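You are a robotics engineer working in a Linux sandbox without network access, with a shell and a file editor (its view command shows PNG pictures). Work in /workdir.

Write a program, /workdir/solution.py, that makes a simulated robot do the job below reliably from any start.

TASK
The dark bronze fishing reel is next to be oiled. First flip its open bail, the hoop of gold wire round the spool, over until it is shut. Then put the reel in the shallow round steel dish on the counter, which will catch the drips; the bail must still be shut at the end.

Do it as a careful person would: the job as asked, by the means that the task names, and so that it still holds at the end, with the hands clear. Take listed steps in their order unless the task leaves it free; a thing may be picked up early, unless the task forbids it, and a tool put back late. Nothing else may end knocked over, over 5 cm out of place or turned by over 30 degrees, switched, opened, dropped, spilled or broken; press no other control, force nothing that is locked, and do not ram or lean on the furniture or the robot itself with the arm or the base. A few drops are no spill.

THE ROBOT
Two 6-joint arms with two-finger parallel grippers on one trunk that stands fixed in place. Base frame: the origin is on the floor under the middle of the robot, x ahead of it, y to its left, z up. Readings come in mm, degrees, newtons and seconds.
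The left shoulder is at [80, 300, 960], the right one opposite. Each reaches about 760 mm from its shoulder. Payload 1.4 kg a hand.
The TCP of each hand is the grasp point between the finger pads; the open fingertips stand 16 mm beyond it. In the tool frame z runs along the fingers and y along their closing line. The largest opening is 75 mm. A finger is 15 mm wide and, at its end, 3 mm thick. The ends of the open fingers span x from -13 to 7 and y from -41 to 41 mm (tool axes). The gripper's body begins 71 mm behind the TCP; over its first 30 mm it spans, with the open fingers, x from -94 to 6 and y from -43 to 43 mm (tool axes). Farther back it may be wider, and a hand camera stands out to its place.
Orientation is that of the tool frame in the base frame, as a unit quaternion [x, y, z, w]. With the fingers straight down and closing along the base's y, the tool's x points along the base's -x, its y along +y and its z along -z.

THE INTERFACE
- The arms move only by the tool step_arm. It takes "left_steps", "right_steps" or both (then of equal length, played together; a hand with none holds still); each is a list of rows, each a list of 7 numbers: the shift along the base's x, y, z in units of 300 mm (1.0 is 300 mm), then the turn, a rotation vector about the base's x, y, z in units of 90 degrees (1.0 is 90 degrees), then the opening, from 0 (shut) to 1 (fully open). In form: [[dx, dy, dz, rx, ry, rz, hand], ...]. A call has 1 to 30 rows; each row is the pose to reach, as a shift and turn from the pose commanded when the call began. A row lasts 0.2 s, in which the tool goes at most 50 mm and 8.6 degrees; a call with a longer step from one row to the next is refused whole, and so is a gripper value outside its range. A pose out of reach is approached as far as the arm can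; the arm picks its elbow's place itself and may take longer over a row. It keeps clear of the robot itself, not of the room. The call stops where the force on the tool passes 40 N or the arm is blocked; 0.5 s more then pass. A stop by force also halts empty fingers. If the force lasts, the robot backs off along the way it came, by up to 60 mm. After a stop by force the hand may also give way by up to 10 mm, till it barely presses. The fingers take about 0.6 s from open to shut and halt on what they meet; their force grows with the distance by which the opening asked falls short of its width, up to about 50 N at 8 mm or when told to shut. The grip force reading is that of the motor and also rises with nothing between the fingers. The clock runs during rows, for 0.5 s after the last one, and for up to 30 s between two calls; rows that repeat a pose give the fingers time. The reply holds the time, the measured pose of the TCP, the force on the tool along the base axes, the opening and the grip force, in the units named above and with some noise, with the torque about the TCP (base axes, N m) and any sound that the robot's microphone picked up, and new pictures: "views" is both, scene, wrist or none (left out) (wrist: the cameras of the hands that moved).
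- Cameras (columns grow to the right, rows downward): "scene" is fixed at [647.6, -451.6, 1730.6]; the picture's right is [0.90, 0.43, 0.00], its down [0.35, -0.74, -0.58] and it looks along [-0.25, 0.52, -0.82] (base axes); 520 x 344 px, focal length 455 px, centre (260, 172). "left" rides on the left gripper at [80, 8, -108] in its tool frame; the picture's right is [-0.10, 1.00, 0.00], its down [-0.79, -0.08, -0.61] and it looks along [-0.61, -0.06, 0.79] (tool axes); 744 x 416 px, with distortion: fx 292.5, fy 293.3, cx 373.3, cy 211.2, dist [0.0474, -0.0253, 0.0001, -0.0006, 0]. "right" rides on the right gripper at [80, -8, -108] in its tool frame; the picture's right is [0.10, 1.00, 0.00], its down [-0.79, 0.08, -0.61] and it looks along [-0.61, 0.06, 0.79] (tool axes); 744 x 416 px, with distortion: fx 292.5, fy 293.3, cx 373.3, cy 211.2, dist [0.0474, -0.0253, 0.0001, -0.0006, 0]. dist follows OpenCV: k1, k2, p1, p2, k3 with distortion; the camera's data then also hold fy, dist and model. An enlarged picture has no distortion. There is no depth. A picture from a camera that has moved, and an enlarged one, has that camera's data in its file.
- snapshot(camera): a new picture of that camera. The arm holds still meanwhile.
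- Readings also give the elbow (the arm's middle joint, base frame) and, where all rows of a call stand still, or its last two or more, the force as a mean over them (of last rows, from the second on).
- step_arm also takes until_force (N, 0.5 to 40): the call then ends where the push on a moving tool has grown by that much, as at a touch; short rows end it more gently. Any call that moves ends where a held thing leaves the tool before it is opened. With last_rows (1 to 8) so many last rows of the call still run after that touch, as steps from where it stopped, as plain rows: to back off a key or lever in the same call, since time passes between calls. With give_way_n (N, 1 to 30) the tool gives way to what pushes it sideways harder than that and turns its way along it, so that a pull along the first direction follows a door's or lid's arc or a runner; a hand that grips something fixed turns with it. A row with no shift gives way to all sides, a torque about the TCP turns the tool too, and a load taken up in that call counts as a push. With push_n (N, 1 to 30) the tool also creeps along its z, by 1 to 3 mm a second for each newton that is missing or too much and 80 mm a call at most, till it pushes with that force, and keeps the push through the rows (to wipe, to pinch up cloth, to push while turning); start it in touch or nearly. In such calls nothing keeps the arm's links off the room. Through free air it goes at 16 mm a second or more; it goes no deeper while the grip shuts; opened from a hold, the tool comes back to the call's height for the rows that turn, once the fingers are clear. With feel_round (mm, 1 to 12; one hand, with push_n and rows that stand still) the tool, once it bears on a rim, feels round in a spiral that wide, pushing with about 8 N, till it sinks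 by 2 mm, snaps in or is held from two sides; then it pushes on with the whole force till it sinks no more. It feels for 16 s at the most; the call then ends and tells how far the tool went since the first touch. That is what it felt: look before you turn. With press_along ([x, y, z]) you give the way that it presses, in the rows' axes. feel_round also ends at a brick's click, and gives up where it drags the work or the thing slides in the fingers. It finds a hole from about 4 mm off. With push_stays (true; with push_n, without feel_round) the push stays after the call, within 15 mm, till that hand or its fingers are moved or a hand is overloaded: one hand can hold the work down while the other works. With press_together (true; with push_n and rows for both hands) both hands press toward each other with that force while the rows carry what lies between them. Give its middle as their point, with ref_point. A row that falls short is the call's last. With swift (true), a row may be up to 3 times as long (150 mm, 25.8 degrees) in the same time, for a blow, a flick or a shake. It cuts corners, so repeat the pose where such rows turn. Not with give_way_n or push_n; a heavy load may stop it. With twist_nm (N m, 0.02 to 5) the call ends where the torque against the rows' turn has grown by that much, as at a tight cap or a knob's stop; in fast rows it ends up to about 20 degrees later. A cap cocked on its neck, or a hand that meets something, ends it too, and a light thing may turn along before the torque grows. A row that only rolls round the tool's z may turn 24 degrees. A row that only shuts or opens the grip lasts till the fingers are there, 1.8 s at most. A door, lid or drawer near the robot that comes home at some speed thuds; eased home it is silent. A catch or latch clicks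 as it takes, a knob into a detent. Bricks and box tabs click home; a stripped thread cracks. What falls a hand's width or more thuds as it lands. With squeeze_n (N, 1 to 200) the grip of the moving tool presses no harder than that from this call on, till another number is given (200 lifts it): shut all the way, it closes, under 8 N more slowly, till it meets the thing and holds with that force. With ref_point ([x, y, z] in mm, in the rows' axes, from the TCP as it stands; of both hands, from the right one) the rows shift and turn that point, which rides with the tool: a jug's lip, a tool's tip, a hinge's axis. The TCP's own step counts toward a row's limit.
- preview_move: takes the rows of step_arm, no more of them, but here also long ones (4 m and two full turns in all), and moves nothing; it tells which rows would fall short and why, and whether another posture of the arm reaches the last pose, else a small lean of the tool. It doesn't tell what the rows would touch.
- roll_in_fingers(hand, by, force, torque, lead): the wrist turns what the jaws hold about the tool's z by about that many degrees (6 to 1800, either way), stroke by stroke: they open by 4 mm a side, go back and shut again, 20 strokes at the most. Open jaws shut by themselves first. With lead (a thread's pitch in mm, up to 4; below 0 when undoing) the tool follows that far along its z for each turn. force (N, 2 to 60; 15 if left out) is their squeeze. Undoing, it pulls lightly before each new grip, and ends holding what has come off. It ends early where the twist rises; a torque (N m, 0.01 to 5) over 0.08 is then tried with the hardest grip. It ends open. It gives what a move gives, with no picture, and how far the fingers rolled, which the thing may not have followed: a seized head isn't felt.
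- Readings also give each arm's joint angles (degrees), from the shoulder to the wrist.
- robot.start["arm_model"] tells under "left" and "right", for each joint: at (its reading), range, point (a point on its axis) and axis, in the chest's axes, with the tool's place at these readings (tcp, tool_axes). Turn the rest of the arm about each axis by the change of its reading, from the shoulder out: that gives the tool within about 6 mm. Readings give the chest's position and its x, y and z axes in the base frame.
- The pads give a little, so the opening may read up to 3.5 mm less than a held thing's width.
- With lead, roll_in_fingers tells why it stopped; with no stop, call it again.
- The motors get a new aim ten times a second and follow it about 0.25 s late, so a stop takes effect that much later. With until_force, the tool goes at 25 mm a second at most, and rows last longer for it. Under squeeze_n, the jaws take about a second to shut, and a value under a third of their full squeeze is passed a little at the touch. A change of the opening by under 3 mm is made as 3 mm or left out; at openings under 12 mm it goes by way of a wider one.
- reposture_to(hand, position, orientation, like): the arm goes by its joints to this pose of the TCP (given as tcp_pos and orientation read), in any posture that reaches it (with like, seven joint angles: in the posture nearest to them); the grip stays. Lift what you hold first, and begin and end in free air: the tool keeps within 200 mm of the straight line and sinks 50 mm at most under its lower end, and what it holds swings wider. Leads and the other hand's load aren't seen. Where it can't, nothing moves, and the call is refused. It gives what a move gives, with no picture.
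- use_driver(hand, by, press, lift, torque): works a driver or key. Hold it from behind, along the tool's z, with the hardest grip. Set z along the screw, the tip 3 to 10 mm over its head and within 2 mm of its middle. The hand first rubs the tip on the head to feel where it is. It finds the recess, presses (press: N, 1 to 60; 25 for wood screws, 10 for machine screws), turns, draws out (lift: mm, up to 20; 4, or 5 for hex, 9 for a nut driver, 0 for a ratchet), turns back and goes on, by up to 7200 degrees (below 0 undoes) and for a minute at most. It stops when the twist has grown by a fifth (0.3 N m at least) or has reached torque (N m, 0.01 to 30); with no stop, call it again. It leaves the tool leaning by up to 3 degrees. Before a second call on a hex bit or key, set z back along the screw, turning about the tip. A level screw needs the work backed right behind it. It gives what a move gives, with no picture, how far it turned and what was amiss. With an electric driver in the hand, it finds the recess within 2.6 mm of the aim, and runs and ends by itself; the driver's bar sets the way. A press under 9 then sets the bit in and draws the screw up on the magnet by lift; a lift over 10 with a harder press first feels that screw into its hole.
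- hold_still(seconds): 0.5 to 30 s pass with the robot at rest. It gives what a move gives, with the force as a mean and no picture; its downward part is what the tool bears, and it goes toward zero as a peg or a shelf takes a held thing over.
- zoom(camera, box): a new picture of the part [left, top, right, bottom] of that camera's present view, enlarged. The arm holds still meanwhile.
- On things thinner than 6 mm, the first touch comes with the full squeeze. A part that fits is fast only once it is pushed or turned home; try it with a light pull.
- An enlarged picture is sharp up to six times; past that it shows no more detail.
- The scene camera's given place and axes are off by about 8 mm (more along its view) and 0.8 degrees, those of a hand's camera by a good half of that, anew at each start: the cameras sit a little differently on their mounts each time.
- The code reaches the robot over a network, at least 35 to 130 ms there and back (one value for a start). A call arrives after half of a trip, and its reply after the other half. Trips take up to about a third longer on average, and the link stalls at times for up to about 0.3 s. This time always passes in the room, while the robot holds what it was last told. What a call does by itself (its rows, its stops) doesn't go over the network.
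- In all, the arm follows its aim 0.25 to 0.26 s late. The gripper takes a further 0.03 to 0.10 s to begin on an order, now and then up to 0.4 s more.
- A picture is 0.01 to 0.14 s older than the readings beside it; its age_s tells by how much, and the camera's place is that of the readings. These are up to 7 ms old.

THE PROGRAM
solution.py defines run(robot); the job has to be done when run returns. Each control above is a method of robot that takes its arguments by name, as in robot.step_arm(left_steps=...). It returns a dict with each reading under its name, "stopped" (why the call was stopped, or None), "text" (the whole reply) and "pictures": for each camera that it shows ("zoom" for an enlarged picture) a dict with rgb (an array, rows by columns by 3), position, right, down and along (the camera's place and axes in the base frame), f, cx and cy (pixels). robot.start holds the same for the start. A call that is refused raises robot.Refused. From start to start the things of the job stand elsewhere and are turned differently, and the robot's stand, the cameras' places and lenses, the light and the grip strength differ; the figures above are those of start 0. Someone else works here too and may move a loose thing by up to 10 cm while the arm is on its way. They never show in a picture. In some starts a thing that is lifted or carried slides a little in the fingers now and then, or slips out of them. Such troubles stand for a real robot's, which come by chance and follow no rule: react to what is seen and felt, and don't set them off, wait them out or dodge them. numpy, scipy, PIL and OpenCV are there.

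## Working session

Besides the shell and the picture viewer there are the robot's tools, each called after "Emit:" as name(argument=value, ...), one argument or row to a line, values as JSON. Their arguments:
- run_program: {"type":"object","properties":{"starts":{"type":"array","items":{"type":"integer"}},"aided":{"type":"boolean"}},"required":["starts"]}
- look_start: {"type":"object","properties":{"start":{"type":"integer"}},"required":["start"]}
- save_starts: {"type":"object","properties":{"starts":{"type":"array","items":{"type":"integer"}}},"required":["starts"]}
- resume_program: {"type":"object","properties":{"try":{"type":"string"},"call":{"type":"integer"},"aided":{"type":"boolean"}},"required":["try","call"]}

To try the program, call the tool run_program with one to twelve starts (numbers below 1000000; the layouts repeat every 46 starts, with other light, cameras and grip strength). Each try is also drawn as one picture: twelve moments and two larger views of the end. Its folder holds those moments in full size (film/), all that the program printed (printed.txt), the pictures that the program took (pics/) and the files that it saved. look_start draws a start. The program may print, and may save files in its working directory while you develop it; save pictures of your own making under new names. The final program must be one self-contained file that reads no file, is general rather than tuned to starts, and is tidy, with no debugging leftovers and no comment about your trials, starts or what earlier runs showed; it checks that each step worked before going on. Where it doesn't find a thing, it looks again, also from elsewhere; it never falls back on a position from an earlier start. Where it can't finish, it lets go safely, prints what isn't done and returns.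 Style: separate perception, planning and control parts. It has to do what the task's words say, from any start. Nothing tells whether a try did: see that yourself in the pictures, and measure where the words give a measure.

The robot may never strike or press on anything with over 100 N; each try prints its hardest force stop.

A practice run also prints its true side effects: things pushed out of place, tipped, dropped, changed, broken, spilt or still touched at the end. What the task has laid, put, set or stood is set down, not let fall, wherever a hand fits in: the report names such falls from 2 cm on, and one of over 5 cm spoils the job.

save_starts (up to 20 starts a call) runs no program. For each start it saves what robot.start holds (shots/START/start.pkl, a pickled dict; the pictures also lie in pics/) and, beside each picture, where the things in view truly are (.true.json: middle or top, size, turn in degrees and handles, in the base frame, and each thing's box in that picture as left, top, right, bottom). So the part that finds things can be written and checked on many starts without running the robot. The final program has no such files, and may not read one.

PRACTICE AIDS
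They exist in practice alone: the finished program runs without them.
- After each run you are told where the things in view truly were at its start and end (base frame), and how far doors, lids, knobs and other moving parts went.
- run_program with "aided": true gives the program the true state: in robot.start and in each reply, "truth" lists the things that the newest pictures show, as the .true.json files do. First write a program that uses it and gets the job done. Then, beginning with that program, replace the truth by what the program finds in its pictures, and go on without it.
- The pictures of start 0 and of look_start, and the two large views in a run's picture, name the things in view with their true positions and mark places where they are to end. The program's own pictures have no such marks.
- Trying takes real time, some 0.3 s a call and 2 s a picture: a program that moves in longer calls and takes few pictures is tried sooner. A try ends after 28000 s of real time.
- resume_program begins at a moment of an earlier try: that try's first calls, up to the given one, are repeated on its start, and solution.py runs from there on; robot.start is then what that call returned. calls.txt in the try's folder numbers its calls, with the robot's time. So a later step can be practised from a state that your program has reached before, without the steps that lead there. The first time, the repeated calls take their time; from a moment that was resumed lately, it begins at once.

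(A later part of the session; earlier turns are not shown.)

View /workdir/viz/a.png

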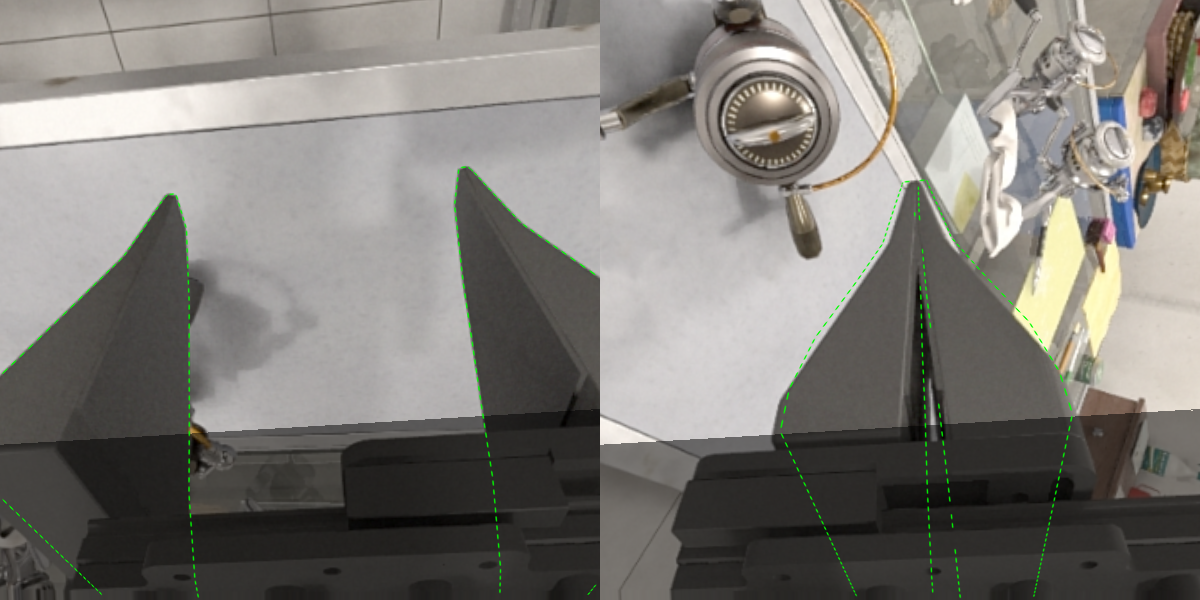

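```bash
cd /workdir; ls; ls dev runs; cat dev/lib.py dev/model0.py
```

```text
dev
pics
runs
shots
solution.py
start0
viz
dev:
bundle.py
e1.py
e2.py
e3.py
err.py
fing.py
fit0.pkl
fit1.pkl
frame.py
g.py
lib.py
model0.py
model1.py
mont.py
rect.py
sheet.py
vis.py

runs:
002_start1
005_start1
005_start10
005_start2
005_start3
006_start41
007_start41
008_start52
009_start11
009_start2
import numpy as np, pickle, cv2
from scipy.spatial.transform import Rotation as Ro
np.set_printoptions(precision=1,suppress=True,linewidth=200)
def rot(ax,deg): return Ro.from_euler(ax,deg,degrees=True).as_matrix()
def unit(v): v=np.asarray(v,float); return v/np.linalg.norm(v)
def pose(R,p):
    T=np.eye(4);T[:3,:3]=R;T[:3,3]=p;return T
def inv(T): return pose(T[:3,:3].T,-T[:3,:3].T@T[:3,3])
def app(T,P): return np.asarray(P,float)@T[:3,:3].T+T[:3,3]
BASE={'left':np.array([60,300,960.]),'right':np.array([60,-300,960.])}
LO=np.array([-148,-88,2,-88,-88,-118.]);HI=np.array([148,118,175,88,88,118.])
FA=np.hypot(60,245);FO=np.degrees(np.arctan2(60,245))
def ik(hand,T):
    R=T[:3,:3];W=T[:3,3]-R@[44,0,166.3]-BASE[hand]
    yaw=np.degrees(np.arctan2(W[1],W[0]))
    M=rot('z',-yaw)@R
    beta=np.degrees(np.arcsin(-M[1,2]));phi=np.degrees(np.arctan2(M[0,2],M[2,2]))%360;gam=np.degrees(np.arctan2(M[1,0],M[1,1]))
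    r=np.hypot(W[0],W[1])-20-74*np.sin(np.radians(phi));z=W[2]-74*np.cos(np.radians(phi))
    D=np.hypot(r,z)
    c=(D*D-264**2-FA**2)/(2*264*FA)
    if abs(c)>1: return None
    e=np.arccos(c)
    q2=np.degrees(np.arctan2(r,z)-np.arctan2(FA*np.sin(e),264+FA*np.cos(e)));q3=np.degrees(e)+FO
    return np.array([yaw,q2,q3,phi-q2-q3,beta,gam])
def fk(hand,q):
    s=lambda a:np.array([np.sin(np.radians(a)),0,np.cos(np.radians(a))])
    phi=q[1]+q[2]+q[3]
    W=BASE[hand]+rot('z',q[0])@(np.array([20,0,0])+264*s(q[1])+FA*s(q[1]+q[2]-FO)+74*s(phi))
    R=rot('z',q[0])@rot('y',phi)@rot('x',q[4])@rot('z',q[5])
    return pose(R,W+R@[44,0,166.3])
def ok(q,m=3): return q is not None and (q>LO+m).all() and (q<HI-m).all()
def tool(z,xh,p):
    z=unit(z);y=unit(np.cross(z,xh));return pose(np.c_[np.cross(y,z),y,z],p)
REST=rot('y',39.552)@rot('z',77.239)
def reel_pose(truth):
    T={x['name'].replace('bronze reel','').strip():x for x in truth}
    if 'rotor' not in T: return None
    Z=-unit(T['rotor']['axis']);o=np.array(T['rotor']['pivot'])
    if 'crank' in T: Y=-np.array(T['crank']['axis']);X=np.cross(Y,Z)
    elif 'grip' in T: Y=np.array(T['grip']['axis']);X=np.cross(Y,Z)
    else:
        X=unit(np.array(T['']['centre'])-o);X=unit(X-Z*(X@Z));X=Ro.from_rotvec(-Z*np.arctan2(3.5,39.3)).apply(X);Y=np.cross(Z,X)
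    U,_,V=np.linalg.svd(np.c_[X,Y,Z]);return pose(U@V,o)
def bail(truth):
    return {x['name'].replace('bronze reel ','')[:5]:x['now'] for x in truth if 'now' in x}
def proj(p,X):
    d=np.asarray(X,float)-p['position'];z=d@p['along']
    return np.stack([p['cx']+p['f']*(d@p['right'])/z, p['cy']+p['f']*(d@p['down'])/z],-1)
class Arms:
    def __init__(s,robot):
        s.robot=robot;s.last=robot.start;s.cmd={h:s.meas(h) for h in BASE};s.grip={h:min(1,s.last[h+'_opening']/75) for h in BASE}
    def meas(s,h): return pose(Ro.from_quat(s.last[h+'_orientation']).as_matrix(),s.last[h+'_tcp_pos'])
    def path(s,h,poses,**kw):
        for i in range(0,len(poses),30):
            ch=poses[i:i+30];C=s.cmd[h]
            rows=[[*((T[:3,3]-C[:3,3])/300),*(Ro.from_matrix(T[:3,:3]@C[:3,:3].T).as_rotvec(degrees=True)/90),s.grip[h]] for T in ch]
            r=s.robot.step_arm(**{h+'_steps':[[float(x) for x in r] for r in rows]},**kw);s.last=r
            if 'out of reach' in r['text']: print('REACH',[l for l in r['text'].split('\n') if 'reach' in l]);s.cmd[h]=s.meas(h);return r
            if r['stopped']:
                print('STOP',h,r['stopped']);s.cmd[h]=s.meas(h);return r
            s.cmd[h]=ch[-1]
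        return r
    def line(s,h,T,v=30,w=7,hold=0,**kw):
        C=s.cmd[h];rv=Ro.from_matrix(T[:3,:3]@C[:3,:3].T).as_rotvec()
        n=max(1,int(np.ceil(max(np.linalg.norm(T[:3,3]-C[:3,3])/v,np.degrees(np.linalg.norm(rv))/w))))
        return s.path(h,[pose(Ro.from_rotvec(rv*k/n).as_matrix()@C[:3,:3],C[:3,3]+(T[:3,3]-C[:3,3])*k/n) for k in range(1,n+1)]+[T]*hold,**kw)
    def joint(s,h,T,**kw):
        q0=ik(h,s.cmd[h]);q1=ik(h,T);assert ok(q1,0),(h,q1)
        n=2
        while True:
            P=[fk(h,q0+(q1-q0)*k/n) for k in range(n+1)]
            if all(np.linalg.norm(a[:3,3]-b[:3,3])<40 and Ro.from_matrix(a[:3,:3]@b[:3,:3].T).magnitude()<np.radians(8) for a,b in zip(P,P[1:])):break
            n+=1
        return s.path(h,P[1:],**kw)
    def settle(s,h,T,n=2,**kw):
        for i in range(n):
            M=s.meas(h);C=s.cmd[h]
            r=s.line(h,pose(T[:3,:3]@M[:3,:3].T@C[:3,:3],C[:3,3]+T[:3,3]-M[:3,3]),hold=1,**(kw if i==n-1 else {}))
        return r
    def hand(s,h,g,n=1,**kw):
        s.grip[h]=g;return s.path(h,[s.cmd[h]]*n,**kw)
    def err(s,h,T):
        M=s.meas(h);return M[:3,3]-T[:3,3],Ro.from_matrix(M[:3,:3]@T[:3,:3].T).as_rotvec(degrees=True)
    def zoomat(s,X,rad,cam='scene'):
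        p=s.robot.start['pictures']['scene'];u,v=proj(p,X);k=rad*p['f']/((np.array(X)-p['position'])@p['along'])
        r=s.robot.zoom(camera=cam,box=[int(max(0,u-k*1.5)),int(max(0,v-k)),int(min(520,u+k*1.5)),int(min(344,v+k))]);return r
def camT(h):
    sy=1 if h=='left' else -1
    r=np.array([-0.10*sy,1,0]);a=np.array([-0.61,-0.06*sy,0.79]);a=unit(a);r=unit(r-a*(r@a))
    return pose(np.c_[r,np.cross(a,r),a],[80,8*sy,-108])
def wzoom(A,h,X,rad):
    C=A.meas(h)@camT(h);d=app(inv(C),X);u=373.3+292.5*d[0]/d[2];v=211.2+293.3*d[1]/d[2];k=rad*292/d[2]
    return A.robot.zoom(camera=h,box=[int(max(0,u-k*1.7)),int(max(0,v-k)),int(min(744,u+k*1.7)),int(min(416,v+k))])
BLACK,BRONZE,STEEL,RED,GOLD,CHROME,KNOB=range(1,8)
SHAPE=[
('body','z',3,[(0.7,0,-68.5,4.9,2,BLACK),(1.1,0,-66.1,10.4,7.7,BLACK),(2.9,0,-62.4,14.2,11.1,BLACK),(3.8,0,-51.9,20,13.4,BLACK),(3.5,0,-40.2,23.6,13.5,BLACK),(4,0,-28.1,22.5,14,BLACK),(2.6,0,-15.2,18.2,13.7,BLACK)]),
('body','y',2,[(5.6,13,-36.6,11.5,11.5,BLACK),(5.6,18.8,-36.6,9,9,BLACK),(5.6,19,-36.6,7.6,7.6,CHROME),(5.6,24,-36.6,6.5,6.5,CHROME)]),
('stem','x',2.4,[(25.5,0,-32.8,6.7,12.3,BRONZE),(36,0,-26.4,5.5,7.3,BRONZE),(50.2,0,-22.4,4.4,5.4,BRONZE),(67.2,0,-19.4,4.3,5.4,BRONZE),(84,0,-17.8,5.9,8.5,BRONZE),(93.5,0,-18,7,13.6,BRONZE)]),
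('foot','z',3,[(95.8,0,-53.2,0.6,4.4,BRONZE),(95.3,0,-44.7,1.2,7.3,BRONZE),(95,0,-17.5,2.4,8.2,BRONZE),(95.4,0,10,1.2,7.1,BRONZE),(95.7,0,17.3,0.6,4,BRONZE)]),
('switch','x',2,[(-28.4,3.2,-22.6,2.8,2.8,BLACK),(-18.8,0,-22.1,3,3,BLACK)]),
('crank','y',2,[(5.6,-37.3,-36.6,4.8,4.8,CHROME),(5.6,-20.2,-36.6,7.5,7.5,BLACK),(5.6,-18.6,-36.6,9.5,9.5,BLACK),(5.6,-13,-36.6,11,11,BLACK)]),
('crank','z',2.4,[(6,-36.2,-39.1,3.6,3,BRONZE),(4.5,-41.3,-29,3.8,3.8,BRONZE),(1,-51,-10.3,4.3,3.5,BRONZE),(-2.5,-60.4,11.8,4.3,3.4,BRONZE),(-3.9,-60,20.7,3.5,1.5,BRONZE)]),
('grip','y',2,[(-3.4,-103.8,17.3,4,4,BLACK),(-3.4,-100.7,17.3,8.9,8.9,BLACK),(-3.4,-92.5,17.3,9.7,9.7,BLACK),(-3.4,-80,17.3,8.3,8.3,BLACK),(-3.4,-72.3,17.3,6.6,6.6,CHROME),(-3.4,-70,17.3,4.3,4.3,CHROME),(-3.4,-61,17.3,4.6,4.6,CHROME)]),
('rotor','z',2,[(0,0,-15,20,20,BRONZE),(0,0,-11,20,20,BRONZE),(0,0,-7.9,25.9,25.9,BRONZE),(0,0,-3.2,26.9,26.9,BRONZE),(0,0,4.6,19.7,19.7,BRONZE)]),
('rotor','z',3,[(24.6,0,-7,7,9.2,BRONZE),(30.6,0,-3,5.2,10.7,BRONZE),(35.9,0,4.6,3.1,8.6,BRONZE),(35.7,0,26.7,2.7,8.6,BRONZE),(35.7,0,36.4,2.2,3.6,BRONZE)]),
('rotor','z',3,[(-24.6,0,-7,7,9.2,BRONZE),(-30.6,0,-3,5.2,10.7,BRONZE),(-35.9,0,4.6,3.1,8.6,BRONZE),(-35.7,0,26.7,2.7,8.6,BRONZE),(-35.7,0,36.4,2.2,3.6,BRONZE)]),
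('spool','z',2,[(0,0,5,28,28,STEEL),(0,0,6.6,28,28,RED),(0,0,22.1,28,28,STEEL),(0,0,28.8,28,28,STEEL),(0,0,33.8,19,19,STEEL),(0,0,45,19,19,STEEL),(0,0,46.9,28.3,28.3,RED),(0,0,48.6,28.4,28.4,STEEL),(0,0,50.8,28.8,28.8,STEEL),(0,0,53.7,22.2,22.2,STEEL),(0,0,53.9,20.2,20.2,KNOB),(0,0,57.2,15,15,KNOB),(0,0,59,5,5,KNOB)]),
('knob','y',2,[(0,-17,58.5,1.5,1.7,CHROME),(0,-10.7,61.4,2.8,3.4,CHROME),(0,0,62.6,3.2,3.9,CHROME),(0,10.7,61.4,2.8,3.4,CHROME),(0,17,58.5,1.5,1.7,CHROME)]),
('bail','x',2,[(40.8,0,0,5,5,CHROME),(43.8,0,0,5,5,CHROME)]),
('bail','x',2,[(-43.9,0,0,7,7,CHROME),(-40.7,0,0,7,7,CHROME)]),
('bail','z',2,[(-43,0,0,1.5,5,CHROME),(-50,0,23.6,1.7,4.5,CHROME)]),
('bail','x',2,[(-55.1,0,24.4,3.1,3.1,CHROME),(-51.8,0,24.4,5.5,5.5,CHROME),(-46.1,0,24.4,5.8,5.8,CHROME),(-39,0,24.4,5.4,5.4,CHROME)]),
('wire','t',2,[(43.7,0,3,2.2,2.2,CHROME),(44,0,11.9,1.2,1.2,GOLD),(41.6,0,25.4,1.1,1.1,GOLD),(35.2,0,38.2,1.1,1.1,GOLD),(24.7,0,48.7,1.1,1.1,GOLD),(11.1,0,55.1,1.1,1.1,GOLD),(-3.2,0,57,1.1,1.1,GOLD),(-18.5,0,54.3,1.1,1.1,GOLD),(-33.1,0,45,1.1,1.1,GOLD),(-43.5,0,30,1.1,1.1,GOLD)]),
]
```

```bash
cd /workdir; cat dev/vis.py dev/fing.py dev/e2.py dev/e3.py
```

```text
import sys;sys.path.insert(0,'dev')
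from lib import *
from model0 import *
import scipy.ndimage as ndi, scipy.fft as sfft
HINGE=np.array([0,0,29.7])
def bail_frame(a): return pose(rot("x",a-76.2),HINGE)
TONE=np.array([[0,0,0],[-1.3,.08,.08],[-.9,.18,.32],[-.5,.1,.1],[-.9,.8,.25],[-.4,.7,1.6],[-.15,.05,.1],[-.8,.15,.22]])
def loft(axis,power,rows,n):
    rows=np.asarray(rows,float);t=np.arange(n)*2*np.pi/n
    c,s=np.cos(t),np.sin(t);k=(abs(c)**power+abs(s)**power)**(-1/power)*(1+2.5/n**2);c,s=c*k,s*k
    if axis=='t':
        d=np.gradient(rows[:,:3],axis=0);d/=np.linalg.norm(d,axis=1)[:,None]
        v=np.array([0,1.,0]);u=np.cross(v,d)
    else:
        u,v=np.array({'x':([0,1,0],[0,0,1]),'y':([-1,0,0],[0,0,1]),'z':([1,0,0],[0,1,0])}[axis])
    rings=rows[:,None,:3]+c[None,:,None]*(u*rows[:,3:4])[:,None]+s[None,:,None]*(v*rows[:,4:5])[:,None]
    ends=[np.tile(rows[i,:3],(1,n,1)) for i in (0,-1)]
    return np.concatenate([ends[0],rings,ends[1]])
SIDES={'spool':32,'wire':8,'knob':8,'switch':8,'bail':12}
class Mesh:
    def __init__(s,shape,bail):
        V,F,M,Pt,E=[],[],[],[],[];nv=nf=0
        for i,(part,axis,power,rows) in enumerate(shape):
            n=SIDES.get(part,16);r=loft(axis,power,rows,n)
            if part in('bail','wire'): r=app(bail_frame(bail),r)
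            v=nv+np.arange(r.shape[0]*n).reshape(-1,n);w=np.roll(v,-1,1);f=nf+np.arange(v.size-n).reshape(-1,n)
            F.append(np.stack([v[:-1],w[:-1],w[1:],v[1:]],2).reshape(-1,4));V.append(r.reshape(-1,3))
            M.append(np.repeat([rows[0][5]]+[x[5] for x in rows],n));Pt.append(np.full(f.size,i))
            E.append(np.stack([v[1:-1],w[1:-1],f[:-1],f[1:]],2).reshape(-1,4))
            E.append(np.stack([w[1:-2],w[2:-1],f[1:-1],np.roll(f,-1,1)[1:-1]],2).reshape(-1,4))
            nv+=v.size;nf+=f.size
        s.V,s.F,s.M,s.part,E=map(np.concatenate,(V,F,M,Pt,E));s.M=s.M.astype(int)
        q=s.V[s.F];N=np.cross(q[:,2]-q[:,0],q[:,3]-q[:,1]);s.N=N/(np.linalg.norm(N,axis=1)[:,None]+1e-9);s.C=q.mean(1)
        L=np.linalg.norm(s.V[E[:,0]]-s.V[E[:,1]],axis=1);k=np.maximum(1,np.round(L/2.5)).astype(int)
        s.E=np.repeat(E,k,0);s.t=np.concatenate([(np.arange(j)+.5)/j for j in k])[:,None];s.k=np.repeat(k,k)
        s.P=s.V[s.E[:,0]]*(1-s.t)+s.V[s.E[:,1]]*s.t;s.D=(s.V[s.E[:,1]]-s.V[s.E[:,0]])/s.k[:,None]
        s.mark=s.M[s.E[:,2]]!=s.M[s.E[:,3]]
def features(rgb,valid):
    lum=rgb.mean(2);ref=np.percentile(lum[valid],70);bright=valid&(lum>.8*ref)&(lum<max(250,ref+1))
    white=np.median(rgb[bright],0);white=white/white.mean()*ref
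    l=np.log(rgb/white+.12);c=np.log(rgb/white+.2)
    return np.stack([l.mean(2)-.11,2.5*(c[...,0]-c[...,1]),2.5*(c[...,1]-c[...,2])],-1).astype(np.float32)
def grads(F,sigma):
    F=cv2.GaussianBlur(F,(0,0),sigma)
    return cv2.Sobel(F,-1,1,0,scale=1/8),cv2.Sobel(F,-1,0,1,scale=1/8)
def edge_channels(F,sigma,soft):
    gx,gy=grads(F,sigma);m2=(gx*gx+gy*gy).sum(2);k=1/np.sqrt(m2+soft**2)
    return np.dstack([gx*k[...,None],gy*k[...,None],(gx*gx-gy*gy).sum(2)*k*k*.7,2*(gx*gy).sum(2)*k*k*.7])
class View:
    """virtual pinhole camera aimed at a point"""
    def __init__(s,p,centre,radius,size,hide=None):
        R=np.c_[p['right'],p['down'],p['along']];U,_,W=np.linalg.svd(R);R=U@W
        d=np.asarray(centre)-p['position'];s.T=tool(d,R[:,0],p['position']);s.mm=2*radius/size
        s.f=size/2/radius*np.linalg.norm(d);s.n=size;s.c=(size-1)/2
        g=(np.arange(size)-s.c)/s.f;ray=np.stack([*np.meshgrid(g,g),np.ones((size,size))],-1)@(R.T@s.T[:3,:3]).T
        x,y=ray[...,0]/ray[...,2],ray[...,1]/ray[...,2]
        if 'dist' in p:
            k1,k2,p1,p2,k3=p['dist'];r=x*x+y*y;k=1+r*(k1+r*(k2+r*k3));x,y=x*k+2*p1*x*y+p2*(r+2*x*x),y*k+p1*(r+2*y*y)+2*p2*x*y
        u=(x*p['f']+p['cx']-.5).astype(np.float32);v=(y*p.get('fy',p['f'])+p['cy']-.5).astype(np.float32)
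        src=p['rgb'].astype(np.float32);sg=.4*p['f']/s.f
        if sg>.5: src=cv2.GaussianBlur(src,(0,0),sg)
        s.rgb=cv2.remap(src,u,v,cv2.INTER_LINEAR,borderMode=cv2.BORDER_REPLICATE)
        h,w=src.shape[:2];s.valid=(u>=1)&(v>=1)&(u<=w-2)&(v<=h-2)&(ray[...,2]>0)
        for H in hide or []:
            P=app(inv(s.T),H)
            if P[:,2].min()>5:
                m=np.zeros((size,size),np.uint8);cv2.fillConvexPoly(m,cv2.convexHull(np.round(s.px(P)).astype(np.int32)),1);s.valid&=m==0
        s.F=features(s.rgb,s.valid)
    def px(s,P): return P[...,:2]/P[...,2:]*s.f+s.c
    def render(s,m,X,k=1):
        c=app(X,m.C);front=((m.N@X[:3,:3].T)*c).sum(1)<0
        idx=np.flatnonzero(front);idx=idx[np.argsort(-c[idx,2])]
        uv=np.round(((s.px(app(X,m.V))+.5)*k-.5)*16).astype(np.int32)[m.F];im=np.full((s.n*k,s.n*k),-1,np.int32)
        for i in idx.tolist(): cv2.fillConvexPoly(im,uv[i],i,8,4)
        return im,front
    def contour(s,m,X):
        k=max(1,int(round(s.mm/.5)))
        im,front=s.render(m,X,k);fa,fb=front[m.E[:,2]],front[m.E[:,3]]
        i=np.flatnonzero((fa!=fb)|(fa&m.mark))
        P=app(X,m.P[i]);uv=s.px(P);d=s.px(P+m.D[i]@X[:3,:3].T)-uv;L=np.linalg.norm(d,axis=1);n=np.c_[d[:,1],-d[:,0]]/(L[:,None]+1e-9)
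        keep=(uv>3).all(1)&(uv<s.n-4).all(1)&(L*s.mm>.3);tone=[]
        Vz=app(X,m.V)[:,2][m.F];N=m.N@X[:3,:3].T;off=(N*app(X,m.C)).sum(1)
        for side in (1.4,-1.4):
            at=np.clip(np.round((uv+.5)*k-.5+side*n).astype(int),0,s.n*k-1);f=im[at[:,1],at[:,0]]
            z=np.clip(off[f]/np.minimum((N[f]*P).sum(1),-1e-6)*P[:,2],Vz.min(1)[f],Vz.max(1)[f])
            keep&=(f<0)|(z>P[:,2]-2.5)|(f==m.E[i,2])|(f==m.E[i,3]);tone.append(np.where(f<0,0,m.M[f]))
        return i[keep],n[keep],L[keep]*s.mm,tone[0][keep],tone[1][keep]
def search(v,m,Xs,top=3):
    ch=edge_channels(v.F,.8,.06)*ndi.binary_erosion(v.valid,iterations=1)[...,None]
    S=sfft.rfft2(ch,axes=(0,1));out=[]
    for X in Xs:
        im,_=v.render(m,X,2);F=TONE.astype(np.float32)[np.where(im<0,0,m.M[im])];F=cv2.resize(F,(v.n,v.n),interpolation=cv2.INTER_AREA)
        t=edge_channels(F,.8,.12)
        c=sfft.fftshift(sfft.irfft2((S*sfft.rfft2(t,axes=(0,1)).conj()).sum(2),s=(v.n,v.n)))/np.sqrt((t*t).sum())
        y,x=np.unravel_index(c.argmax(),c.shape);d=unit([(x-v.n//2)/v.f,(y-v.n//2)/v.f,1])
        out.append((c.max(),pose(tool(d,[1,0,0],[0,0,0])[:3,:3],[0,0,0])@X))
    return sorted(out,key=lambda o:-o[0])[:top]
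def measure(v,m,X,reach):
    i,n,L,ta,tb=v.contour(m,X);P=app(X,m.P[i]);uv=v.px(P)
    if not hasattr(v,'G'):
        gx,gy=grads(v.F,1.);k=(1/np.sqrt((gx*gx+gy*gy).sum(2)+.07**2)*ndi.binary_erosion(v.valid,iterations=2))[...,None].astype(np.float32);v.G=(gx*k,gy*k,gx,gy)
    at=np.round(uv).astype(int);seen=v.valid[at[:,1],at[:,0]]
    sh=np.arange(-reach,reach+.1,.5);xy=(uv[:,None]+n[:,None]*sh[None,:,None]).astype(np.float32)
    g=[cv2.remap(G,xy[...,0],xy[...,1],cv2.INTER_LINEAR) for G in v.G]
    d=g[0]*n[:,:1,None]+g[1]*n[:,1:,None];raw=np.linalg.norm(g[2]*n[:,:1,None]+g[3]*n[:,1:,None],axis=2)
    step=TONE[ta]-TONE[tb];sz=np.linalg.norm(step,axis=1);conf=np.clip(sz/.8,0,1)[:,None]
    fit=conf*(d*(step/(sz[:,None]+1e-9))[:,None]).sum(2)+(1-conf)*.7*(d*d).sum(2)
    peak=np.zeros_like(fit,bool);peak[:,1:-1]=(raw[:,1:-1]>=raw[:,:-2])&(raw[:,1:-1]>raw[:,2:])
    fit=np.where(peak,np.maximum(fit,0),0)*seen[:,None]
    return i,n,L*seen*(.4+.6*conf[:,0]),sh,fit,P
def refine(v,m,X,sigmas,X0=None,stiff=None):
    for sg in sigmas:
        i,n,w,sh,fit,P=measure(v,m,X,np.ceil(2.5*sg)+1);c=app(X,[10,-10,0])
        g=np.c_[n,-(n*P[:,:2]).sum(1)/P[:,2]]*v.f/P[:,2:];J=np.c_[np.cross(P-c,g),g];x=np.zeros(6)
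        for it in range(5):
            r=sh[None]-(J@x)[:,None];p=fit**3*np.exp(-.5*(r/sg)**2);tot=p.sum(1)+.08
            W=w*p.sum(1)/tot/sg**2/20;e=(p*r).sum(1)/(p.sum(1)+1e-9)
            H=J.T@(J*W[:,None])+np.diag([30,30,30,.003,.003,.003]);b=J.T@(W*e)
            if stiff is not None:
                e0=Ro.from_matrix(X0[:3,:3]@X[:3,:3].T).as_rotvec()-x[:3];H[:3,:3]+=stiff;b[:3]+=stiff@e0
            x+=np.linalg.solve(H,b)
        R=Ro.from_rotvec(x[:3]).as_matrix();X=pose(R,c+x[3:]-R@c)@X
    return X
def quality(v,m,X):
    i,n,w,sh,fit,P=measure(v,m,X,3);s=(fit*np.exp(-.5*(sh*v.mm/.9)**2)).max(1)
    return (s*w).sum()/w.sum(),w.sum()
def overlay(v,m,X,txt=''):
    i,n,L,ta,tb=v.contour(m,X);P=app(X,m.P[i]);D=m.D[i]@X[:3,:3].T/2
    o=(255*(v.rgb[:,:,::-1]/max(v.rgb.max(),1))**.7).astype(np.uint8);o[~v.valid]//=2;o=np.ascontiguousarray(o)
    for a,b in zip(np.round(v.px(P-D*.5)*16).astype(int),np.round(v.px(P+D*.5)*16).astype(int)): cv2.line(o,tuple(a),tuple(b),(0,255,0),1,cv2.LINE_AA,4)
    cv2.putText(o,txt,(3,16),0,.55,(0,0,255),2)
    return o
def sheet(ims,nc,name='viz/a.png'):
    ims=list(ims)
    while len(ims)%nc: ims.append(ims[0]*0)
    cv2.imwrite(name,np.vstack([np.hstack(ims[i:i+nc]) for i in range(0,len(ims),nc)]))
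def fingers(p,h,opening=75):
    T=pose(np.c_[p['right'],p['down'],p['along']],p['position'])@inv(camT(h));o=opening/2
    return [app(T,[[x,s*y,z] for x,z,t in [(12,20,3),(-16,20,3),(12,-60,24),(-75,-60,24)] for y in (o-6,o+t+6)]) for s in (1,-1)]
if __name__=='__main__':
    import time
    V=pickle.load(open('runs/009_start2/views.pkl','rb'))+pickle.load(open('runs/009_start11/views.pkl','rb'))
    m=Mesh(SHAPE,118);ims=[];res=[]
    for k,(Q,p) in enumerate(V):
        t0=time.time()
        h=None if k in(0,18) else 'left' if (k<10 or 18<k<29) else 'right';hide=fingers(p,h) if h else None
        c=app(Q,[10,-10,0]);v=View(p,c,140,140,hide)
        hyp=search(v,m,[inv(v.T)@pose(np.eye(3),v.T[:3,2]*dz)@Q for dz in (-12,0,12)],1)
        W=v.T@hyp[0][1];c=app(W,[10,-10,0])
        v=View(p,c,115,230,hide);W=v.T@refine(v,m,inv(v.T)@W,[3,3,2,2,1.5,1.5])
        v=View(p,c,115,460,hide);X=refine(v,m,inv(v.T)@W,[2.5,2,1.5,1.2]);W=v.T@X;q=quality(v,m,X)
        res.append((Q,p,hide,W))
        print(k,round(hyp[0][0],1),np.round(q,2).tolist(),Ro.from_matrix(W[:3,:3]@Q[:3,:3].T).as_rotvec(degrees=True),round(time.time()-t0,2))
        ims.append(cv2.resize(overlay(v,m,X,f'{k} {q[0]:.2f}'),(300,300),interpolation=cv2.INTER_AREA))
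    sheet(ims[:36],6);pickle.dump(res,open('dev/fit0.pkl','wb'))
import sys;sys.path.insert(0,'dev')
from vis import *
import vis,copy
# z, x_back, x_front, thickness
F0=np.array([[16,-9,3,3,0.3],[13,-12,4.5,3.3,.3],[0,-22,5,5.5,.7],[-12,-32,5.5,8,1.2],[-25,-42,6,12.5,2],[-40,-55,6.5,18,2.7],[-55,-74,7,23,3.5],[-63,-94,7,24,4]],float)
class FM(Mesh):
    def __init__(s,F,opening=75):
        sh=[('finger','z',0,[(sg,opening/2,*r,1) for r in F]) for sg in (1,-1)]
        old=vis.loft
        def lf(axis,power,rows,n):
            r=np.array([[(xf,sg*(o+u),z),(xf,sg*(o+t),z),(xb,sg*(o+t),z),(xb,sg*(o+u),z)][::-int(sg)] for sg,o,z,xb,xf,t,u,_ in rows])
            return np.concatenate([np.tile(r[0].mean(0),(1,4,1)),r,np.tile(r[-1].mean(0),(1,4,1))])
        vis.loft=lf;vis.SIDES['finger']=4
        sh=[(a,b,c,[tuple(r)+() for r in rows]) for a,b,c,rows in sh]
        Mesh.__init__(s,sh,0);vis.loft=old;s.M[:]=1;s.mark[:]=False
if __name__=='__main__':
    views=[];X0=[]
    body=np.array([[x,y,z] for x in(-94,8) for y in(-66,66) for z in(-60,-100)],float)
    for h in BASE:
      for s in range(48):
        d=pickle.load(open(f'shots/{s}/start.pkl','rb'));p=d['pictures'][h]
        if d[h+'_tcp_pos'][2]<1000: continue
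        T=pose(np.c_[p['right'],p['down'],p['along']],p['position'])@inv(camT(h))
        v=View(p,app(T,[0,0,-20]),90,330,[app(T,body)]);views.append(v);X0.append(inv(v.T)@T);v.o=d[h+'_opening'];v.h=h
    print(len(views),np.std([v.o for v in views]))
    G=[];ng=0
    def step(v,m,X,Xp,sg,free=False):
        i,n,w,sh,fit,P=measure(v,m,X,np.ceil(2.5*sg)+1)
        g=np.c_[n,-(n*P[:,:2]).sum(1)/P[:,2]]*v.f/P[:,2:];c=X[:3,3] if free else np.zeros(3);J=np.c_[np.cross(P-c,g),g]
        p=fit**3*np.exp(-.5*(sh/sg)**2);W=w*p.sum(1)/(p.sum(1)+.08)/sg**2/5;e=(p*sh).sum(1)/(p.sum(1)+1e-9)
        Pr=np.diag([1/np.radians(.3)**2]*3+[1/4.**2]*3)*(.01 if free else 1);D=Xp@inv(X);e0=np.r_[Ro.from_matrix(D[:3,:3]).as_rotvec(),app(D,c)-c]
        return i,g,J,W,e,J.T@(J*W[:,None])+Pr,J.T@(W*e)+Pr@e0,c
    F=F0.copy();Xs=[x.copy() for x in X0]
    for T,p in G:
        v=View(p,app(T,[-20,0,-30]),90,330,[app(T,body-[0,0,8])]);views.append(v);X0.append(inv(v.T)@T)
        Xs.append(search(v,FM(F),[X0[-1]],1)[0][1])
    idx=[(j,k) for j in range(len(F)) for k in (1,2,3,4)]+[(0,0)]
    for it,sg in enumerate([10,8,6,5,4,3,3,2,2,2,1.5,1.5,1.5,1,1,1,1,1,1,1]):
        m=FM(F);dV=[]
        for j,k in idx:
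            F2=F.copy();F2[j,k]+=1;dV.append(FM(F2).V-m.V)
        dV=np.stack(dV,-1);H=np.eye(len(idx))*1.;b=np.array([F0[j]-F[j] for j in idx])*1.
        for k,v in enumerate(views):
            free=k>=len(views)-ng
            for rep in range(2):
                i,g,J,W,e,A,a,c=step(v,m,Xs[k],X0[k],sg,free)
                if rep==0:
                    x=np.linalg.solve(A,a);R=Ro.from_rotvec(x[:3]).as_matrix();Xs[k]=pose(R,c+x[3:]-R@c)@Xs[k]
            dP=dV[m.E[i,0]]*(1-m.t[i,:,None])+dV[m.E[i,1]]*m.t[i,:,None];Jm=np.einsum('ia,ian->in',g@Xs[k][:3,:3],dP)
            B=Jm.T@(J*W[:,None]);Ai=np.linalg.inv(A);H+=Jm.T@(Jm*W[:,None])-B@Ai@B.T;b+=Jm.T@(W*e)-B@Ai@a
        if it>3:
            for j,dx in zip(idx,np.clip(np.linalg.solve(H,b),-1,1)): F[j]+=dx
    print(F)
    np.set_printoptions(precision=2)
    for h in BASE:
        D=np.array([np.r_[Ro.from_matrix((X@inv(Xp))[:3,:3]).as_rotvec(degrees=True),(X@inv(Xp))[:3,3],X[:3,3]-Xp[:3,3],quality(v,m,X)[0]] for v,X,Xp in list(zip(views,Xs,X0)) if v.h==h])
        print(h,D.mean(0),D.std(0),D[:,-1].min(),np.abs(D).max(0))
    import json
    ims=[];X=None
    for n,o in(('000',75),('033',0)):
        p=json.load(open(f'runs/008_start52/pics/{n}_left.json'));p={k:np.array(x) if isinstance(x,list) else x for k,x in p.items()};p['rgb']=cv2.imread(f'runs/008_start52/pics/{n}_left.png')[:,:,::-1]
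        T=pose(np.c_[p['right'],p['down'],p['along']],p['position'])@inv(camT('left'))
        v=View(p,app(T,[0,0,-20]),70,600,[app(T,body)]);Xp=inv(v.T)@T;m=FM(F,o)
        if X is None:
            X=Xp
            for sg in [15,10,8,6,5,4,3,3,2,2,2,1.5,1.5,1.5]:
                i,g,J,W,e,A,a,c=step(v,m,X,Xp,sg);x=np.linalg.solve(A,a);X=pose(Ro.from_rotvec(x[:3]).as_matrix(),x[3:])@X
        ims.append(overlay(v,m,X))
    sheet(ims,2)
def run(robot):
    A=Arms(robot);h='left'
    Q=reel_pose(robot.start['truth']);print(Q)
    piv=app(Q,[-4,0,29.7])
    def dirn(a): # bail angle -> direction
        t=np.radians(a-76.6);return Q[:3,:3]@[0,-np.sin(t),np.cos(t)]
    z=-dirn(95)
    best=None
    for sx in (1,-1):
        T=tool(z,sx*Q[:3,0],piv);print(ik(h,T))
        if ok(ik(h,T)): best=T
    R=best[:3,:3]
    at=lambda a,r:pose(R,piv+dirn(a)*r-R@[-3,0,16])
    A.grip[h]=0
    T=at(110,130);A.joint(h,T);A.settle(h,T,views='wrist')
    T=at(135,90);A.line(h,T);A.settle(h,T)
    T=at(135,49);A.line(h,T,v=10);A.settle(h,T,views='wrist');A.zoomat(piv,90)
    for a in range(125,25,-12):
        T=at(a,49);r=A.settle(h,T,n=1);z=A.zoomat(piv,90)
        t=z.get('truth');Q2=reel_pose(t)
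        print(a,bail(t),r[h+'_force'],A.err(h,T)[0],(Q2[:3,3]-Q[:3,3],np.degrees(Ro.from_matrix(Q2[:3,:3]@Q[:3,:3].T).as_rotvec())) if Q2 is not None else None,[l for l in r['text'].split('\n') if 'sound' in l or 'click' in l])
    A.line(h,at(60,130),views='both')
def run(robot):
    A=Arms(robot);out=[]
    Q=reel_pose(robot.start['truth']);c=app(Q,[10,-10,0])
    r=A.zoomat(c,100);out.append((Q,r['pictures']['zoom']))
    D=[t for t in robot.start['truth'] if 'dish' in t['name']][0]['centre'];A.zoomat(D,70)
    for h in BASE:
        home=A.cmd[h].copy()
        safe=fk(h,[0,-25,80,70,0,0]);A.joint(h,safe)
        got=[]
        for el in (8,35,65):
            for az in range(0,360,45):
                v=np.array([np.cos(np.radians(el))*np.cos(np.radians(az)),np.cos(np.radians(el))*np.sin(np.radians(az)),np.sin(np.radians(el))])
                best=None
                for roll in range(0,360,15):
                  for dist in (230,260):
                    for lift in (14,):
                        C=tool(-v,[0.01,0.02,1],c+v*dist);C[:3,:3]=C[:3,:3]@rot('z',roll)@rot('x',-lift)
                        T=C@inv(camT(h));q=ik(h,T)
                        pts=app(T,[[0,40,16],[0,-40,16],[100,0,-116],[-94,60,-70],[-94,-60,-70],[6,60,-70],[6,-60,-70],[-44,0,-170]])
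                        if ok(q,5) and pts[:,2].min()>935 and pts[-1,2]>990 and pts[:,0].min()>220 and abs(q[0])<75:
                            sc=np.abs(q[4])+.3*abs(q[5])+dist*.1
                            if best is None or sc<best[0]:best=(sc,T)
                if best is None: continue
                T=best[1];q=ik(h,T)
                up=fk(h,[q[0],q[1]-25,q[2],q[3],q[4],q[5]])
                try:
                    A.joint(h,up);A.joint(h,T);A.settle(h,T);robot.hold_still(seconds=.5)
                    r=wzoom(A,h,c,115);out.append((Q,r['pictures']['zoom']));got.append((el,az))
                    A.joint(h,up)
                except AssertionError: pass
        print(h,got)
        A.joint(h,safe)
    pickle.dump(out,open('views.pkl','wb'))
```

```bash
cd /workdir; cat shots/2/pics/*scene*.true.json | python3 -c "
import json,sys
d=json.load(sys.stdin)
for t in (d if isinstance(d,list) else d.get('things',d)): print(t)
" | cut -c1-420; ls shots/2/pics runs/009_start2 runs/009_start2/pics | head -40
```

```text
{'name': 'bronze reel bail', 'centre': [415.0, 27.0, 987.0], 'handles': [[430.0, -10.0, 990.0]], 'moves': 'turns', 'axis': [0.98, -0.1, -0.14], 'pivot': [438.0, 46.0, 980.0], 'now': 118.0, 'shut_open': [0.0, 118.0], 'box': [194, 243, 247, 288]}
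{'name': 'bronze reel', 'centre': [475.0, 67.0, 949.0], 'size': [41.0, 118.0, 125.0], 'yaw': 78.0, 'tilt': 40, 'foot_top_z': [880.0, 1019.0], 'box': [174, 290, 251, 344]}
{'name': 'parts dish', 'centre': [396.0, -280.0, 911.0], 'size': [124.0, 121.0, 23.0], 'yaw': -7.0, 'tilt': 0, 'foot_top_z': [900.0, 923.0], 'box': [137, 166, 194, 206]}
{'name': 'bronze reel anti-reverse switch', 'centre': [412.0, 83.0, 944.0], 'moves': 'turns', 'axis': [0.05, -0.63, 0.77], 'pivot': [416.0, 81.0, 943.0], 'now': -22.0, 'shut_open': [-22.0, 22.0]}
{'name': 'bronze reel rotor', 'centre': [436.0, 62.0, 960.0], 'moves': 'turns', 'axis': [-0.05, 0.63, -0.77], 'pivot': [436.0, 65.0, 957.0], 'now': -1.8, 'shut_open': [0.0, 360.0], 'box': [201, 259, 250, 302]}
{'name': 'bronze reel spool', 'centre': [438.0, 46.0, 980.0], 'size': [59.0, 57.0, 49.0], 'yaw': 78.0, 'tilt': 40, 'foot_top_z': [939.0, 1021.0], 'box': [202, 254, 243, 295]}
{'name': 'bronze reel drag knob', 'centre': [439.0, 28.0, 1002.0], 'size': [36.0, 36.0, 16.0], 'yaw': 78.0, 'tilt': 40, 'foot_top_z': [982.0, 1022.0], 'box': [207, 254, 227, 267]}
{'name': 'bronze reel crank', 'centre': [430.0, 40.0, 917.0], 'handles': [[420.0, -13.0, 918.0]], 'moves': 'turns', 'axis': [-0.16, -0.77, -0.62], 'pivot': [440.0, 87.0, 928.0], 'now': -0.3, 'shut_open': [0.0, 360.0]}
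{'name': 'bronze reel grip', 'centre': [420.0, -14.0, 917.0], 'moves': 'turns', 'axis': [0.16, 0.77, 0.62], 'pivot': [422.0, 0.0, 927.0], 'now': 1.9, 'shut_open': [0.0, 360.0]}
runs/009_start2:
calls.txt
film
film.png
pics
printed.txt
solution.py
views.pkl

runs/009_start2/pics:
000_left.json
000_left.png
000_right.json
000_right.png
000_scene.json
000_scene.png
001_zoom.json
001_zoom.png
002_zoom.json
002_zoom.png
010_zoom.json
010_zoom.png
019_zoom.json
019_zoom.png
027_zoom.json
027_zoom.png
036_zoom.json
036_zoom.png
044_zoom.json
044_zoom.png
053_zoom.json
053_zoom.png
062_zoom.json
062_zoom.png
070_zoom.json
070_zoom.png
079_zoom.json
079_zoom.png
090_zoom.json
090_zoom.png
```

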